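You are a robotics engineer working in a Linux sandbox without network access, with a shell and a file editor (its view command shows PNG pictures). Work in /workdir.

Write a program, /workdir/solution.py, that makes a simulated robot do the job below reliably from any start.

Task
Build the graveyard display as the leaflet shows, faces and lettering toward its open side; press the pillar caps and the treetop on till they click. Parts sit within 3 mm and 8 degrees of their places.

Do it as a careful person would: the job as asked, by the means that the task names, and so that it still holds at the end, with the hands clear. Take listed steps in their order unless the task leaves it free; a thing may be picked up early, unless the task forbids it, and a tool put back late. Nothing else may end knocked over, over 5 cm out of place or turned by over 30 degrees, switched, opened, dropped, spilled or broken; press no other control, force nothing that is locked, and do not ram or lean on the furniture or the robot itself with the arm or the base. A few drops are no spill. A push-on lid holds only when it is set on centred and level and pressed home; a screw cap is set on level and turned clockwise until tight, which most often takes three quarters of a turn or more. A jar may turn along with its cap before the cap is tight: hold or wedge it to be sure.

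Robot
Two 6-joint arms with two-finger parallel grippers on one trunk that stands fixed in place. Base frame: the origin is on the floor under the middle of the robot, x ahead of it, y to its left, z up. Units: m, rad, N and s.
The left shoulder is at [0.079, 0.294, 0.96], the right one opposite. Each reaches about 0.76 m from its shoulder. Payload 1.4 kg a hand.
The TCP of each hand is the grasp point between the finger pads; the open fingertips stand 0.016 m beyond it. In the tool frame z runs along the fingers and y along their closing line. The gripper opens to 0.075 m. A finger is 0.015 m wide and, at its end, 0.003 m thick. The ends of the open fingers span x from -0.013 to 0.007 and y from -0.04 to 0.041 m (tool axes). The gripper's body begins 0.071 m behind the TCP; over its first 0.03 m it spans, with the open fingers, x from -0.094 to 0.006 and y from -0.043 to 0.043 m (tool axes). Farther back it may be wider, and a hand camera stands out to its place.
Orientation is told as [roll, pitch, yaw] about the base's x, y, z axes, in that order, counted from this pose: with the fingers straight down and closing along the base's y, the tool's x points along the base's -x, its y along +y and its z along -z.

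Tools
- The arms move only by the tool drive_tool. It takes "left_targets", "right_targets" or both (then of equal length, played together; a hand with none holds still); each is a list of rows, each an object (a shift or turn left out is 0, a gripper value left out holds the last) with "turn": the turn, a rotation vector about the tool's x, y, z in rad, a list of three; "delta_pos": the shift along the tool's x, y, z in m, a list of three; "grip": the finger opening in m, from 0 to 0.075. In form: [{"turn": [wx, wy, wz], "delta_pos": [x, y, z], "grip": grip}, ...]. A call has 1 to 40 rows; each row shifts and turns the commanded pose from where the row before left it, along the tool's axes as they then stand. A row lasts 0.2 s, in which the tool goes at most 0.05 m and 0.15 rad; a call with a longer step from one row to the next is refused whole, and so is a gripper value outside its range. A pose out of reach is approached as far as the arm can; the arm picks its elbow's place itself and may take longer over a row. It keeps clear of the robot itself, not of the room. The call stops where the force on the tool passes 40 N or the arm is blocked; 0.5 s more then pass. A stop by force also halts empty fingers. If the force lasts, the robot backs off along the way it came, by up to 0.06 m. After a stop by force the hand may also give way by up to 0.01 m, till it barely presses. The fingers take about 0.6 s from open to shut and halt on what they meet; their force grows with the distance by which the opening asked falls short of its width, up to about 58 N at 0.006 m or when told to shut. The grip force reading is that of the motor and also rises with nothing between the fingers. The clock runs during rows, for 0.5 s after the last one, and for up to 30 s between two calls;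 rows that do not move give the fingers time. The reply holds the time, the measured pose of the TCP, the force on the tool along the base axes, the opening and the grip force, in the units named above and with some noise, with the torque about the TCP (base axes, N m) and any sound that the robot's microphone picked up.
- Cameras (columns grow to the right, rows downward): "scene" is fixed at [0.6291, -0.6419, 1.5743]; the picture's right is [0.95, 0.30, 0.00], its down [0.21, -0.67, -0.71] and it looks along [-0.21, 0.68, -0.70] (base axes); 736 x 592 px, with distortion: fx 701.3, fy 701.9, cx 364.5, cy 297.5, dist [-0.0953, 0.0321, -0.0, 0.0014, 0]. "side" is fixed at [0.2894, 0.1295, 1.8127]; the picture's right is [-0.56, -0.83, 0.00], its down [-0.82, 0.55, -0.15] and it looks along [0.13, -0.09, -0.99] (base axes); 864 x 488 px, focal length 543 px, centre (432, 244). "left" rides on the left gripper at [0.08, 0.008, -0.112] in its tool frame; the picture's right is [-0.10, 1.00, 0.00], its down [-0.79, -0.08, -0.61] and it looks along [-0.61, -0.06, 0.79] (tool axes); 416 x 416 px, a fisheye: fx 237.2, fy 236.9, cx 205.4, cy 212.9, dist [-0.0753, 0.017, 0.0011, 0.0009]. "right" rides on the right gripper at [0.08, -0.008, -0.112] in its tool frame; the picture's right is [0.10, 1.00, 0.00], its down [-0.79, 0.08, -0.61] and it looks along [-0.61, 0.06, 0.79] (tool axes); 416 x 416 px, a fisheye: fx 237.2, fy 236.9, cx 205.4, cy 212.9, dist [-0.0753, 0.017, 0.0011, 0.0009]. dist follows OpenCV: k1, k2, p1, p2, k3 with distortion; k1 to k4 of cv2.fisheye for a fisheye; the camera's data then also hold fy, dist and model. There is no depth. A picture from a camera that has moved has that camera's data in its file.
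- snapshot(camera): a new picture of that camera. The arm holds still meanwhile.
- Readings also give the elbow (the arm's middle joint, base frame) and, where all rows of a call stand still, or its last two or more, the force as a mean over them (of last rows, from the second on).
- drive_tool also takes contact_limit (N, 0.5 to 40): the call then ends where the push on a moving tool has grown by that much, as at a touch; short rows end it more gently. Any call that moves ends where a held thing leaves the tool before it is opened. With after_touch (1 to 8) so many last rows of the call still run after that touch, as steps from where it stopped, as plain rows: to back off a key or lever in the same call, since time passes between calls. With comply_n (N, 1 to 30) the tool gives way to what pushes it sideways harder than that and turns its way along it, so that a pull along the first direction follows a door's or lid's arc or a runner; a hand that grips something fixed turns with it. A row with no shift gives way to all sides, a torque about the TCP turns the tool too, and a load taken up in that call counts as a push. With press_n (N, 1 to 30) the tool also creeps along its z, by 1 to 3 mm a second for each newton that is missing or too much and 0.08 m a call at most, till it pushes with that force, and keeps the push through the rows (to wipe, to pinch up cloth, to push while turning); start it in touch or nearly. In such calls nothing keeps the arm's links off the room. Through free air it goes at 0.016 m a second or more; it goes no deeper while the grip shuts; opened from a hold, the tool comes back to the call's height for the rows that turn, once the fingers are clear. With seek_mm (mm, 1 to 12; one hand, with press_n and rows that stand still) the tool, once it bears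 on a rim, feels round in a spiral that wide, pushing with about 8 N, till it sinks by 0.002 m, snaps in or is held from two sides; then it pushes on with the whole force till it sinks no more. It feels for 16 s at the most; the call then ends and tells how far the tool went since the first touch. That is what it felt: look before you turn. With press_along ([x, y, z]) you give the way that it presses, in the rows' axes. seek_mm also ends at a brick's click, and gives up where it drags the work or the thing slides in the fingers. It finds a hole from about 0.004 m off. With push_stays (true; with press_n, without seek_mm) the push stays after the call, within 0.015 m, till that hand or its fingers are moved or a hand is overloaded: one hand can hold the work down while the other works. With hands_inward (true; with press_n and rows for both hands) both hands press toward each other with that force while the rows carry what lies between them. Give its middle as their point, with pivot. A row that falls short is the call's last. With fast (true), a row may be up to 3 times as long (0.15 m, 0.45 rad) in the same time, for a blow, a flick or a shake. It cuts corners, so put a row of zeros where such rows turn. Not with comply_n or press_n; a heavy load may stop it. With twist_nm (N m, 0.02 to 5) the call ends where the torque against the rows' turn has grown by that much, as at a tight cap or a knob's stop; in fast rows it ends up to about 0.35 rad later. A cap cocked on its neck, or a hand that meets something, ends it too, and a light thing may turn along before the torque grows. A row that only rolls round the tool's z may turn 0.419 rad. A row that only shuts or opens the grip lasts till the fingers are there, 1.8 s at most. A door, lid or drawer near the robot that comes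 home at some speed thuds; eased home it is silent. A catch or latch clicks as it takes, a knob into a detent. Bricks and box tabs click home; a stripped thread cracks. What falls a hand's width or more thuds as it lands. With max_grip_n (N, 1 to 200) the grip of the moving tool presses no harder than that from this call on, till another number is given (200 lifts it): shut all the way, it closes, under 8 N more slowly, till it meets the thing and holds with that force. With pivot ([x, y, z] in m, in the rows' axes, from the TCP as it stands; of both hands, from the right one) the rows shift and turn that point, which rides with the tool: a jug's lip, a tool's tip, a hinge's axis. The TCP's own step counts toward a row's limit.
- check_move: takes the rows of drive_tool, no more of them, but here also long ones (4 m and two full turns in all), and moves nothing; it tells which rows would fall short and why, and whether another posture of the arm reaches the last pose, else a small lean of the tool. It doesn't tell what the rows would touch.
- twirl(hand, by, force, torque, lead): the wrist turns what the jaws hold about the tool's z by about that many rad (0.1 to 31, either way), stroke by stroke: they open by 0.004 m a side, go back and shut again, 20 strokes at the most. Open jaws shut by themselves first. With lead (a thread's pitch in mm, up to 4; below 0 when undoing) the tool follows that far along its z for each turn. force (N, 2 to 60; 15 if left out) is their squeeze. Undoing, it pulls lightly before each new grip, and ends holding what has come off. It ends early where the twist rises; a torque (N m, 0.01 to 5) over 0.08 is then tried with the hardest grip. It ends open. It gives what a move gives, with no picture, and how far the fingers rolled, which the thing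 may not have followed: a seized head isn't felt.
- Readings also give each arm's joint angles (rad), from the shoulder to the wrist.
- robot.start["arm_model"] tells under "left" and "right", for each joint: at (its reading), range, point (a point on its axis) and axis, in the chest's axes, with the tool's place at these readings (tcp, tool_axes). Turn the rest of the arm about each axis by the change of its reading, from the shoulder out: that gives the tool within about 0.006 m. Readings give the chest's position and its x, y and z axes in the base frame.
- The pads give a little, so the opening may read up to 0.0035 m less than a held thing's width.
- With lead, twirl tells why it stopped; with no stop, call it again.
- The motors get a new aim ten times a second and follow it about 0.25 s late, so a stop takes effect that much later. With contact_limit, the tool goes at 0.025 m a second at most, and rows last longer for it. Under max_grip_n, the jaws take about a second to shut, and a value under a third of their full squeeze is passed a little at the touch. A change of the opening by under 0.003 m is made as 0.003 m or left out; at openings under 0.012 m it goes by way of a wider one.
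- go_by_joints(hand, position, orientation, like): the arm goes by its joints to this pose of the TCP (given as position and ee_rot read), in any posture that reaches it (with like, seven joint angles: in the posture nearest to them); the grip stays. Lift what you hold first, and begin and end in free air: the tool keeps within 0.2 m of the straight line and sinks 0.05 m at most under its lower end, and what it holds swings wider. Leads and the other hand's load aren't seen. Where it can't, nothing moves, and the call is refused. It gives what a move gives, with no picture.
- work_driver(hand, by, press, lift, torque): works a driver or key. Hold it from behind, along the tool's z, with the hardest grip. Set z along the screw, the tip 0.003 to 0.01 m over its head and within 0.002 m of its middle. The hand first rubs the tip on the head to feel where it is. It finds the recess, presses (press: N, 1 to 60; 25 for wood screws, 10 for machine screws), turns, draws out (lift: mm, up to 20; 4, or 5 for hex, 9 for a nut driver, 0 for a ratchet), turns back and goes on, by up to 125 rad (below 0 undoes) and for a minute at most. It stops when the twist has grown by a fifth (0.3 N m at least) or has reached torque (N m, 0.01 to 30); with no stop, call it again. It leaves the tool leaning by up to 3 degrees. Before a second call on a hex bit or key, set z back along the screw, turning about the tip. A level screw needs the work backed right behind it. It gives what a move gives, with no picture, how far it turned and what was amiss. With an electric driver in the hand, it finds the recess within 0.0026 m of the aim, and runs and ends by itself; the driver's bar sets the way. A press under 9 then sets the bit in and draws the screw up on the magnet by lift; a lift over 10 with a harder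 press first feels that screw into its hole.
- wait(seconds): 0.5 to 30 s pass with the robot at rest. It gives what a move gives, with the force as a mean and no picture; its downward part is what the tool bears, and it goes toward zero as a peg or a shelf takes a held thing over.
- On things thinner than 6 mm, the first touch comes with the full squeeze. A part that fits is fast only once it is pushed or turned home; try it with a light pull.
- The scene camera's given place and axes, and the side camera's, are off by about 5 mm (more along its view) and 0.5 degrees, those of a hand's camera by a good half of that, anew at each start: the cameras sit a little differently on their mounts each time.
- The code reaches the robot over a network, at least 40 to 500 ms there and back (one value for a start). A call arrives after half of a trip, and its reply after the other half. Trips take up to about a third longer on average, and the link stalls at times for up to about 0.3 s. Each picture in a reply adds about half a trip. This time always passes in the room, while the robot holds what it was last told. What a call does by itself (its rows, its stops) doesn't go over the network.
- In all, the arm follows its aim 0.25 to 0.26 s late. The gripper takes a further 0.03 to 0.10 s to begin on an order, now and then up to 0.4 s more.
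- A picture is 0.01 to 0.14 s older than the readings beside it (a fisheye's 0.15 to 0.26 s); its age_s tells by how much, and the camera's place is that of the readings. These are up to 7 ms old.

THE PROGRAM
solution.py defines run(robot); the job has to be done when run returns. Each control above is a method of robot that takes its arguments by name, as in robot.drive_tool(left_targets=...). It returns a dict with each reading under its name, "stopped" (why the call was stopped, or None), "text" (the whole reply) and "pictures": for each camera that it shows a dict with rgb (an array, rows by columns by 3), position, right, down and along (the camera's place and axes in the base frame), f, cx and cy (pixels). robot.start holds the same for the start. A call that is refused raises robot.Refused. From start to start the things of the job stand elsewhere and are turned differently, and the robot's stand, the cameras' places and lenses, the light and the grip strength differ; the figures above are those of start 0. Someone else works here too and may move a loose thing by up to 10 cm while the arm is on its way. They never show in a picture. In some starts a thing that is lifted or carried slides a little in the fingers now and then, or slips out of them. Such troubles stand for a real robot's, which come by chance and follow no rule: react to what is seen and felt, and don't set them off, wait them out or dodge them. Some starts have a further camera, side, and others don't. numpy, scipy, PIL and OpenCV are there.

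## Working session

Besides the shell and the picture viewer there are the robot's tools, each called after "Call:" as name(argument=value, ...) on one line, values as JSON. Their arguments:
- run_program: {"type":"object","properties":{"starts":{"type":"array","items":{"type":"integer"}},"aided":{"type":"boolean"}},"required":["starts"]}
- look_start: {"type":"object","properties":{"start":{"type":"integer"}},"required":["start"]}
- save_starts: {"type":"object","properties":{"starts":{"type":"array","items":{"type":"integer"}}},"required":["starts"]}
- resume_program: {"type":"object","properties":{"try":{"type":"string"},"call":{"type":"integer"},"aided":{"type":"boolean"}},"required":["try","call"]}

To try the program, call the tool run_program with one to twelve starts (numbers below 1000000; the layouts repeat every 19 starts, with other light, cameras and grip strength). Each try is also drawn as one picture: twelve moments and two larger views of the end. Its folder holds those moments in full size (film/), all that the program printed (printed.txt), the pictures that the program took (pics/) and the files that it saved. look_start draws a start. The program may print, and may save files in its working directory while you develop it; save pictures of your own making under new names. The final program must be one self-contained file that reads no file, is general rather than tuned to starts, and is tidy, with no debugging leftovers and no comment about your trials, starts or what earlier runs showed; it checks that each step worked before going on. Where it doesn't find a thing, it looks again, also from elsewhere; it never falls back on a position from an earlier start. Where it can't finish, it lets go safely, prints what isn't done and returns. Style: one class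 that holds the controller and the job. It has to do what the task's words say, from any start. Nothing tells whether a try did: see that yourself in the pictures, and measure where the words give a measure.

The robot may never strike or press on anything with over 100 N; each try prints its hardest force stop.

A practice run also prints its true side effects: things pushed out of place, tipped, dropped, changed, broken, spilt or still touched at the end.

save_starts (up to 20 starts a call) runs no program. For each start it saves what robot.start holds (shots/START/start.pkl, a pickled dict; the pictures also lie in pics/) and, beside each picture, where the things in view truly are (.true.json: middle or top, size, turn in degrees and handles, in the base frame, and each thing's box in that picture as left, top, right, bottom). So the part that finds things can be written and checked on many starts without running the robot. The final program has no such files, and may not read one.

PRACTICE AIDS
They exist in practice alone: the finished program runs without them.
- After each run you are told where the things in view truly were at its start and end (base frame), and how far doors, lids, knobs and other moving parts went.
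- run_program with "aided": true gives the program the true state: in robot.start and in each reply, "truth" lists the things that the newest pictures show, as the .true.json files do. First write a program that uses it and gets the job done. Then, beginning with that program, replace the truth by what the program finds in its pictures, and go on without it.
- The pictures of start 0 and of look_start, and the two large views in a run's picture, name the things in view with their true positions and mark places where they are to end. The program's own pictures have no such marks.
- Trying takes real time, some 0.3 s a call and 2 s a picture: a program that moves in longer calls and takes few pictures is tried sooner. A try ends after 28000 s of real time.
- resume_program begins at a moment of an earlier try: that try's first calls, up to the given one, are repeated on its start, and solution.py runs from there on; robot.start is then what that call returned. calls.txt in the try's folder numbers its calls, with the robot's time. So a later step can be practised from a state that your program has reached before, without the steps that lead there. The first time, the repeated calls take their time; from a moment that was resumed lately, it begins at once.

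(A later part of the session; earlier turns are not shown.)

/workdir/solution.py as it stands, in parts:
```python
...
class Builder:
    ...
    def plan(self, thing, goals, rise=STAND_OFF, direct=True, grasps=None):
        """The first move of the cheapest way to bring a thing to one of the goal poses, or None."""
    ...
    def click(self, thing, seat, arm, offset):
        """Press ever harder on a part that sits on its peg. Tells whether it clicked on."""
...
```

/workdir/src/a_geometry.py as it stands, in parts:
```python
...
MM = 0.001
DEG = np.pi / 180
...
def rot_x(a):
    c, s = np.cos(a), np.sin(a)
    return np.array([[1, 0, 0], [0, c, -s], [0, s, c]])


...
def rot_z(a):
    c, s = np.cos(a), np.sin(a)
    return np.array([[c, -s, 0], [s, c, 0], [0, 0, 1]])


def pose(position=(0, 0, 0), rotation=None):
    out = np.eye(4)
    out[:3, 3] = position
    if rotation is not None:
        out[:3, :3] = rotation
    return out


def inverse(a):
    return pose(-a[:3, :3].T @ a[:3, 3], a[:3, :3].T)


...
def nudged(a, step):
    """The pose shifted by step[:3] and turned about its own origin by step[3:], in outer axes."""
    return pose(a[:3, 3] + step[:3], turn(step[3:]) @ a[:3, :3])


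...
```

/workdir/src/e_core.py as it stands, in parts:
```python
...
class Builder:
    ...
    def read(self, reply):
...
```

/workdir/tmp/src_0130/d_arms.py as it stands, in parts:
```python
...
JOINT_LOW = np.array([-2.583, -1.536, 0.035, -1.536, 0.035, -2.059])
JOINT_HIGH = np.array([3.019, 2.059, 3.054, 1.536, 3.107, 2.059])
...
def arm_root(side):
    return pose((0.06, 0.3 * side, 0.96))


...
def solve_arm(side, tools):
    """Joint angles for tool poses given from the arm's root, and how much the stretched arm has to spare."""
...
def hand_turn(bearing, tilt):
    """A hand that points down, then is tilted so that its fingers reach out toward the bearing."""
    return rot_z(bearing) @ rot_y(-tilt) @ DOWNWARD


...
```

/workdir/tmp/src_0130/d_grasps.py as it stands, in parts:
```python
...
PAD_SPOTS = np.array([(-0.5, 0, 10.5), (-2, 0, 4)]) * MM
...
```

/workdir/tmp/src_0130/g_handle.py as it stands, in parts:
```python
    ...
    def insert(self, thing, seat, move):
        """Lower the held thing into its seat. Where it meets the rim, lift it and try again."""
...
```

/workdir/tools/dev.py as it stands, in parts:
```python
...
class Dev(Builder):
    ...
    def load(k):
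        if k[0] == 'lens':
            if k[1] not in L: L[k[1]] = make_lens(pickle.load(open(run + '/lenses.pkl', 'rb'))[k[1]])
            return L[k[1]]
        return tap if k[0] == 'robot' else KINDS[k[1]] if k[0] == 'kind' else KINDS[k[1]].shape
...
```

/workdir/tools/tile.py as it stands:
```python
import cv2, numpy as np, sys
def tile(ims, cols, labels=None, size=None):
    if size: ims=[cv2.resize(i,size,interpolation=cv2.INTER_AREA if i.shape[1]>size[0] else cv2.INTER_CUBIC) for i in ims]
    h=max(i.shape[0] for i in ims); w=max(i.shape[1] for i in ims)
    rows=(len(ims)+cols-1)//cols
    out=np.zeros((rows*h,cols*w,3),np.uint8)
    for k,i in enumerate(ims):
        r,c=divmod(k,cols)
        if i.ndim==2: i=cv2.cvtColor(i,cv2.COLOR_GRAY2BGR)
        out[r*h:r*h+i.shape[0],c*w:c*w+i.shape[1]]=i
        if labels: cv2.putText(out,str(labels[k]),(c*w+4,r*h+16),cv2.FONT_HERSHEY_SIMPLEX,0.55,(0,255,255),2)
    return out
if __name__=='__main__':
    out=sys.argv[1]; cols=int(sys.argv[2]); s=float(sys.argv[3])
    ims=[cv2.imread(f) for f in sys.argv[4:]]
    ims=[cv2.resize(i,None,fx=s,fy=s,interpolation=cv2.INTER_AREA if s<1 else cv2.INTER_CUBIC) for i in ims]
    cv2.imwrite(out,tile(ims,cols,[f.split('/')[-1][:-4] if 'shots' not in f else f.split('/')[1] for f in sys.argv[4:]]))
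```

```bash
cd /workdir; cat tools/lab2.py; cat > tmp/t60.py <<'E'
import sys; sys.path.insert(0,'/workdir/tools')
import glob
exec(''.join(open(f).read() for f in sorted(glob.glob('/workdir/src/[a-d]_*.py'))))
for x in (.559,.585,.597,.609,.635,.647,.685):
    P=pose((x,.255,.744),rot_z(-np.pi/2)); out=[]
    for lean in range(0,50,2):
        best=-1
        for px in (0,-30,30):
          for b in (0,np.pi):
            for tl in range(-60,61,10):
                T=P@pose((px*MM,0,.038),rot_x(lean*DEG)@hand_turn(b,tl*DEG))@pose(-PAD_SPOTS[0])
                q,sp=solve_arm(1,inverse(nudged(arm_root(1),np.array([0,0,0,0,-.011,0])))@T)
                if min((q-JOINT_LOW).min(),(JOINT_HIGH-q).min())>.08 and sp>best: best=sp; arg=(px,round(b),tl)
        if best>0.002: print(x,lean,round(best*1e3,1),arg); break
E
python tmp/t60.py
```

```text
import os; os.environ['OPENBLAS_NUM_THREADS']='1'
import sys,pickle,glob; sys.path.insert(0,'/workdir/tools')
from tile import tile
import multiprocessing as mp
exec(compile(''.join(open(f).read() for f in sorted(glob.glob('/workdir/src/[a-y]_*.py'))+['/workdir/tools/dev.py']),'all','exec'))
class Stub:
    Refused=Exception
    def __init__(s,st): s.start=pickle.load(open(f'/workdir/shots/{st}/start.pkl','rb')); s.start['truth']=None
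    def snapshot(s,camera): return {'pictures':{camera:s.next}}
def replay(st,run='016'):
    S,T=pickle.load(open(f'/workdir/runs/{run}_start{st}/survey.pkl','rb')); r=Stub(st); r.start['truth']=T; s=Dev(r); s.say=lambda *a:None
    def feed(x):
        arm=s.arms[x.cam=='right']; r.next=x.picture; arm.way=x.way; arm.gap=x.gap; s.wander(arm,.3); return arm
    return s,S,feed
def sv(st):
    U=pickle.load(open(f'/workdir/tmp/sv{st}.pkl','rb'))
    S=pickle.load(open(f'/workdir/shots/{st}/start.pkl','rb')); L={c:make_lens(S['pictures'][c]) for c in ('left','right')}
    return [Record(image=np.asarray(v.image,np.float32),pose=v.pose,usable=v.usable,cam=v.cam,mount=v.mount,lens=L[v.cam],cast=np.ones(3)) for v in U[0]],U[1],U[2]
def prep(v,table=None):
    v.table=table_tone(v.image,v.usable) if table is None else table
    v.tones=traits_of(v.image,v.table); v.bare=likeness(v.tones,0).astype(np.float32)
def scene(v,bodies):
    explain(v,[Record(shape=s,place=inverse(v.pose)@p) for s,p in bodies]+[Record(shape=hand_shape(1 if v.cam=='left' else -1,getattr(v,'gap',.075)),place=inverse(v.mount))])
0.559 0 33.5 (30, 0, 30)
0.585 0 7.7 (30, 0, 30)
0.597 2 4.4 (30, 0, 30)
0.609 6 9.9 (30, 0, 30)
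0.635 12 10.1 (30, 0, 30)
0.647 14 6.8 (0, 0, 20)
0.685 22 4.0 (0, 0, 20)
```

```bash
cd /workdir
cat tmp/t53.py; ls tmp/t5*.py; ls shots | tr '\n' ' '
```

```text
exec(open('/workdir/tools/lab2.py').read())
from scipy.ndimage import maximum_filter
chance=np.random.default_rng(0)
STOCK={}
for seat in SEATS: STOCK[seat.kind.name]=STOCK.get(seat.kind.name,0)+1
def attitudes(kind):
    return [[resting(kind.shape,rot_z(yaw)@turn(least_turn(up,Z)),0,0,0) for yaw in np.arange(0,360/(kind.turns if i==0 else 1),22.5 if kind.name=='treetop' else 30)*DEG] for i,up in enumerate(kind.rests)]
def blobs(V,B):
    g=np.stack(np.meshgrid(np.arange(-.122,.56,.003),np.arange(-.245,.245,.003),[.005],indexing='ij'),-1)[:,:,0]
    P=apply(B,g); tot=np.zeros((2,)+g.shape[:2])
    for v in V:
        px,d,c=glimpse(v,np.moveaxis(apply(inverse(v.pose),P),-1,0)); w=c/np.maximum(d,.2)**3
        tot+=[w*(1-v.explained.ravel()[px]),w]
    odd=blurred((tot[0]/(tot[1]+3)>.8).astype(np.float32),2.0)
    m=(odd==maximum_filter(odd,5))&(odd>.45)
    return thinned(P[m],.008),odd
JIT=np.array([pose((x,y,0)) for x in(-.0018,0,.0018) for y in (-.0018,0,.0018)])
def job(st,sel):
    t0=time.time()
    V,B,T=sv(st); tab={c:table_tone(*[(v.image,v.usable) for v in V if v.cam==c][1]) for c in('left','right')}
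    V=[V[i] for i in sel if i<len(V)]
    S=B@pose((.3885,.003,0))
    known=[(bench_shape(),B),(KINDS['rack'].shape,B),(KINDS['stand'].shape,S),(KINDS['plinth'].shape,[p for k,p in T if k=='plinth'][0])]
    for v in V: prep(v,tab[v.cam]); scene(v,known)
    K=KINDS['leaflet']; D=dotted(model([solid([(i*210,j+35*k,99*k) for i in(-1,1) for j in(0,1) for k in(0,1)],'paper')]),1500)
    P,g=climb(V,D,np.array([B@pose((.18,.095,0))]),sliding(20,2),chance,40,10); print(st,'leaflet',difference(inverse(B)@P[0],np.eye(4))*D6,g,support(V,D,P).T)
    known.append((K.shape,P[0]))
    for v in V: scene(v,known)
    C,odd=blobs(V,B); t1=time.time()
    H=[]
    slots={'fence':[B@pose((0,k*.0382,.004)) for k in(-1,0,1)],'headstone':[S@pose((-.0519,0,.004))],'cross':[S@pose((.0075,0,.004))],'trunk':[S@pose((.0618,0,.004))]}
    for name in STOCK:
        k=KINDS[name]; starts=[]; rests=[]
        for i,A in enumerate(attitudes(k)):
            A=np.array(A); P=np.array([pose([*c[:2],TABLE])@A for c in C]); g=support(V,k.dots,P.reshape(-1,4,4)).reshape(3,len(C),-1)
            j=g[0].argmax(1); r=np.arange(len(C)); ok=np.flatnonzero(g[0,r,j]>0.0*g[1,r,j]); ok=ok[np.argsort(-g[0,ok,j[ok]]**2/g[1,ok,j[ok]])[:4+3*STOCK[name]]]
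            starts+=list(P[ok,j[ok]]); rests+=[i]*len(ok)
        if starts:
            P,g=climb(V,k.dots,np.array(starts),sliding(4,12),chance); H+=[Record(kind=k,place=p,rest=i) for p,i in zip(P,rests)]
        H+=[Record(kind=k,place=p,rest=0) for p in slots.get(name,[])]
    t2=time.time(); left=dict(STOCK); out=[]
    def rate(h):
        h.s=sum(r[:,r[0].argmax()] for r in [support([v],h.kind.dots,JIT@h.place) for v in V]); h.score=h.s[0]*(.9 if h.rest and h.kind.name!='treetop' else 1); h.n=len(out)
    for h in H: rate(h)
    while H:
        H.sort(key=lambda h:h.score); h=H.pop()
        if not left[h.kind.name]: continue
        if h.n<len(out): rate(h); H.append(h); continue
        if h.s[0]<.25*h.s[1]: continue
        rivals=[o for o in H[::-1] if (o.kind is not h.kind or o.rest!=h.rest) and norm(apply(o.place,o.kind.shape.middle)-apply(h.place,h.kind.shape.middle))<.025][:1]
        out.append(h); left[h.kind.name]-=1; known.append((h.kind.shape,h.place))
        for v in V: scene(v,known)
        tr=[p for k,p in T if k==h.kind.name]; e=''
        if tr: p=min(tr,key=lambda p:norm(p[:2,3]-h.place[:2,3])); d=difference(h.place,p)*D6; e='err %.0f %.0f yaw %.0f'%(d[0],d[1],wrap(d[5],360/h.kind.turns) if h.kind.turns<24 else 0)
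        if VERB or h.s[0]<.45*h.s[1] or (tr and norm(d[:2])>4) or (h.rest and h.kind.name!='treetop') or (rivals and rivals[0].score>.8*h.score and rivals[0].kind is not h.kind): print(f'  {h.kind.name[:9]:9s} r{h.rest} {h.s[0]:.0f} {h.s[0]/h.s[1]:.2f} {h.s[2]/h.s[1]:.2f}',e,*[f'| {o.kind.name} r{o.rest} {o.score/h.score:.2f}' for o in rivals])
    print(st,'missing',{k:n for k,n in left.items() if n},len(C),'blobs; t %.1f %.1f %.1f'%(t1-t0,t2-t1,time.time()-t2))
    return odd
if __name__=='__main__':
    VERB=len(sys.argv)>1; O=[]
    for st in ([int(a) for a in sys.argv[1:]] or (0,1,2,5,7,9,13,15)): O.append(job(st,(2,3,4,6,7,11,12,13,16,17)))
tmp/t5.py
tmp/t50.py
tmp/t51.py
tmp/t52.py
tmp/t53.py
tmp/t54.py
tmp/t55.py
tmp/t56.py
tmp/t57.py
0 1 10 1000 11 12 13 14 15 16 17 18 19 2 20 21 26 3 34 4 40 5 54321 6 7 8 9 
```

```bash
cd /workdir && python - <<'E'
import cv2,sys
sys.path.insert(0,'tools'); from tile import tile
ims=[cv2.imread(f'shots/{s}/pics/000_scene.png')[120:480,120:680] for s in (7,9,10,13,15,2)]
cv2.imwrite('tmp/a.png',tile(ims,3,['7','9','10','13','15','2']))
E
python - <<'E'
import pickle,numpy as np
for st in range(19):
    S=pickle.load(open(f'/workdir/shots/{st}/start.pkl','rb'))
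    print(st,np.round(S['left_position'],2),np.round(S['right_position'],2),np.round(S['left_ee_rot'],1),S['left_finger_gap'],list(S['pictures']))
E
```

```text
0 [0.34 0.2  0.96] [ 0.28 -0.43  1.02] [ 0. -0. -0.] 0.0749 ['scene', 'right', 'left', 'side']
1 [0.31 0.11 0.96] [ 0.34 -0.2   0.98] [-0.  0. -0.] 0.075 ['scene', 'right', 'left', 'side']
2 [0.38 0.26 0.96] [ 0.27 -0.04  0.96] [ 0. -0. -0.] 0.0749 ['scene', 'right', 'left', 'side']
3 [0.22 0.5  1.  ] [ 0.27 -0.05  0.99] [0. 0. 0.] 0.075 ['scene', 'right', 'left', 'side']
4 [0.33 0.21 0.96] [ 0.29 -0.42  0.99] [-0. -0.  0.] 0.075 ['scene', 'right', 'left', 'side']
5 [0.26 0.46 0.96] [ 0.35 -0.18  0.96] [0. 0. 0.] 0.0749 ['scene', 'right', 'left', 'side']
6 [0.37 0.29 0.96] [ 0.3  -0.4   0.96] [ 0.  0. -0.] 0.075 ['scene', 'right', 'left', 'side']
7 [0.31 0.14 0.96] [ 0.3  -0.14  0.98] [ 0. -0. -0.] 0.075 ['scene', 'right', 'left', 'side']
8 [0.3  0.55 0.96] [ 0.31 -0.13  0.96] [ 0. -0.  0.] 0.0751 ['scene', 'right', 'left', 'side']
9 [0.26 0.47 0.96] [ 0.32 -0.11  0.96] [0. 0. 0.] 0.0749 ['scene', 'right', 'left', 'side']
10 [0.26 0.47 1.02] [ 0.32 -0.11  0.99] [0. 0. 0.] 0.075 ['scene', 'right', 'left', 'side']
11 [0.31 0.54 0.96] [ 0.32 -0.11  0.96] [0. 0. 0.] 0.075 ['scene', 'right', 'left', 'side']
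12 [0.35 0.19 0.96] [ 0.32 -0.08  0.96] [-0. -0. -0.] 0.0749 ['scene', 'right', 'left', 'side']
13 [0.31 0.13 0.96] [ 0.32 -0.09  0.96] [-0. -0. -0.] 0.0751 ['scene', 'right', 'left', 'side']
14 [0.26 0.47 1.01] [ 0.31 -0.13  0.99] [0. 0. 0.] 0.075 ['scene', 'right', 'left', 'side']
15 [0.27 0.45 0.96] [ 0.26 -0.47  0.96] [0. 0. 0.] 0.075 ['scene', 'right', 'left', 'side']
16 [0.32 0.23 1.01] [ 0.28 -0.44  1.  ] [ 0. -0. -0.] 0.075 ['scene', 'right', 'left', 'side']
17 [0.33 0.22 0.96] [ 0.3  -0.4   0.96] [-0. -0.  0.] 0.075 ['scene', 'right', 'left', 'side']
18 [0.27 0.46 0.96] [ 0.35 -0.17  0.96] [0. 0. 0.] 0.0751 ['scene', 'right', 'left', 'side']
```

View /workdir/tmp/a.png

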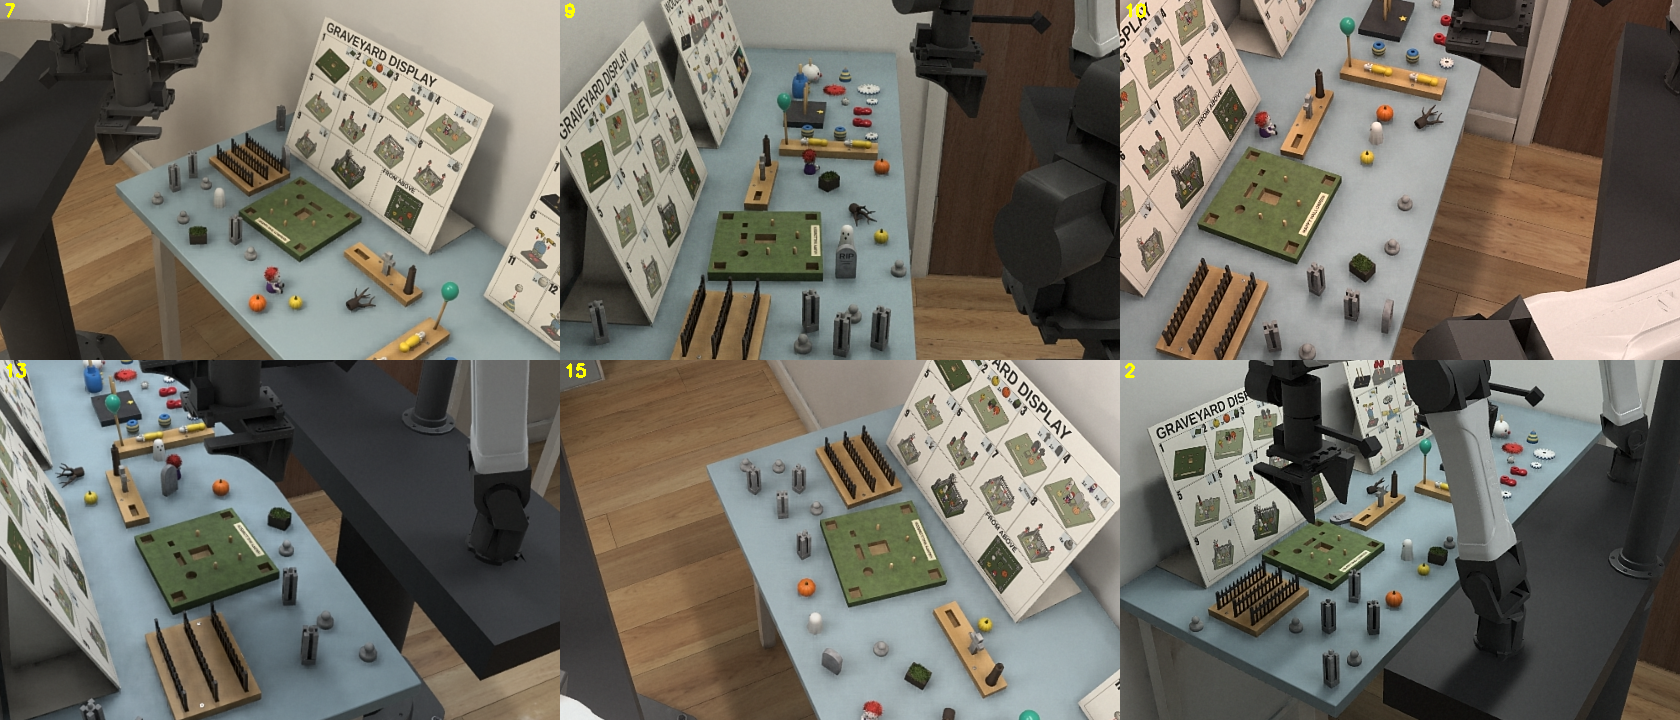

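```bash
cd /workdir
tail -32 runs/016_start0/solution.py | cut -c1-220; sed -n 1,12p tmp/t57.py | cut -c1-200
```

```text
        for a, l in zip(s.arms, L): a.lens = l
        for t, k in zip(s.things, K): t.kind = k; t.shape = k.shape
        s.say('kept', tag)
def restored(cls, robot, path):
    s = cls.__new__(cls); s.__dict__.update(pickle.load(open(path, 'rb'))); s.robot = Tap(robot)
    st = pickle.load(open('/workdir/shots/1/start.pkl', 'rb'))
    for a in s.arms: b = a.lens; a.lens = make_lens(st['pictures'][a.name]); a.lens.blur = b
    for t in s.things: t.kind = KINDS[t.kind]; t.shape = t.kind.shape
    return s
def run(robot):
    s=Dev(robot); out=[]
    T=[T for k,T in truths(s.robot.truth) if k=='plinth'][0]; c=T[:3,3]
    def shot(arm,tag):
        p=s.robot.snapshot(camera=arm.name)['pictures'][arm.name]; out.append(Record(tag=tag,cam=arm.name,picture=p,way=arm.way.copy(),gap=arm.gap))
    def polar(arm,b,r,z,yaw,tilt):
        b=b*arm.side*DEG; T=pose([.06+r*np.cos(b),.3*arm.side+r*np.sin(b),z],hand_turn(b+yaw*arm.side*DEG,tilt*DEG))
        q,spare=solve_arm(arm.side,inverse(arm.root.place)@T); m=min((q-JOINT_LOW).min(),(JOINT_HIGH-q).min())
        if spare<.012 or m<.06: print('skip',arm.name,b/DEG,r,z,yaw,tilt,spare,m); return False
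        r=s.swing(arm,T,3)
        if extra(r): print(extra(r))
        return True
    for arm in s.arms: s.park(arm)
    for arm in s.arms:
        polar(arm,-10,.33,1.03,0,85); shot(arm,'hand')
        for a in ((10,.28,.98,-10,20),(-40,.32,.98,15,25)):
            if polar(arm,*a): shot(arm,'high')
        b=s.bearing(arm,c)*arm.side/DEG; d=norm(c[:2]-arm_root(arm.side)[:2,3]); far=np.clip(c[0]-.08,.3,.5)
        for a in ((b,np.clip(d-.06,.3,.52),.91,25,25),(b-12,np.clip(d-.2,.27,.45),.885,-20,5),(-15,far-.12,.885,-15,5),(15,max(.26,far-.15),.885,-30,5),(12,far-.04,.91,-35,25),(-12,far-.02,.91,10,25),(-8,far-.02,.89,-60,
            a=(a[0],max(a[1],.26),*a[2:])
            if polar(arm,*a): shot(arm,'low')
        s.park(arm)
    pickle.dump((out,robot.start['truth']),open('survey.pkl','wb'))
exec(open('/workdir/tools/lab2.py').read())
import json
for st in range(19):
    T={}
    for f in glob.glob(f'shots/{st}/pics/*.true.json'):
        d=json.load(open(f)); d=d['things'] if isinstance(d,dict) else d
        for t in d: T[(t['name'],round(t['centre'][0],2),round(t['centre'][1],2))]=t
    T=truths(list(T.values())); f=[p for k,p in T if k=='fence']; B=pose([*np.mean(f,0)[:2,3],TABLE],f[0][:3,:3]@rot_z(np.pi*(f[0][1,0]>0)))
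    s=f'{st:2d} rack {B[0,3]:.3f},{B[1,3]:.3f} '
    for n in('plinth','ghost','headstone','doll'):
        for k,p in T:
            if k==n: face=-p[:3,1]; s+=f'{n[:5]} {p[0,3]:.2f},{p[1,3]:5.2f} f{wrap(np.arctan2(face[1],face[0])-np.pi)/DEG:4.0f} | '
```

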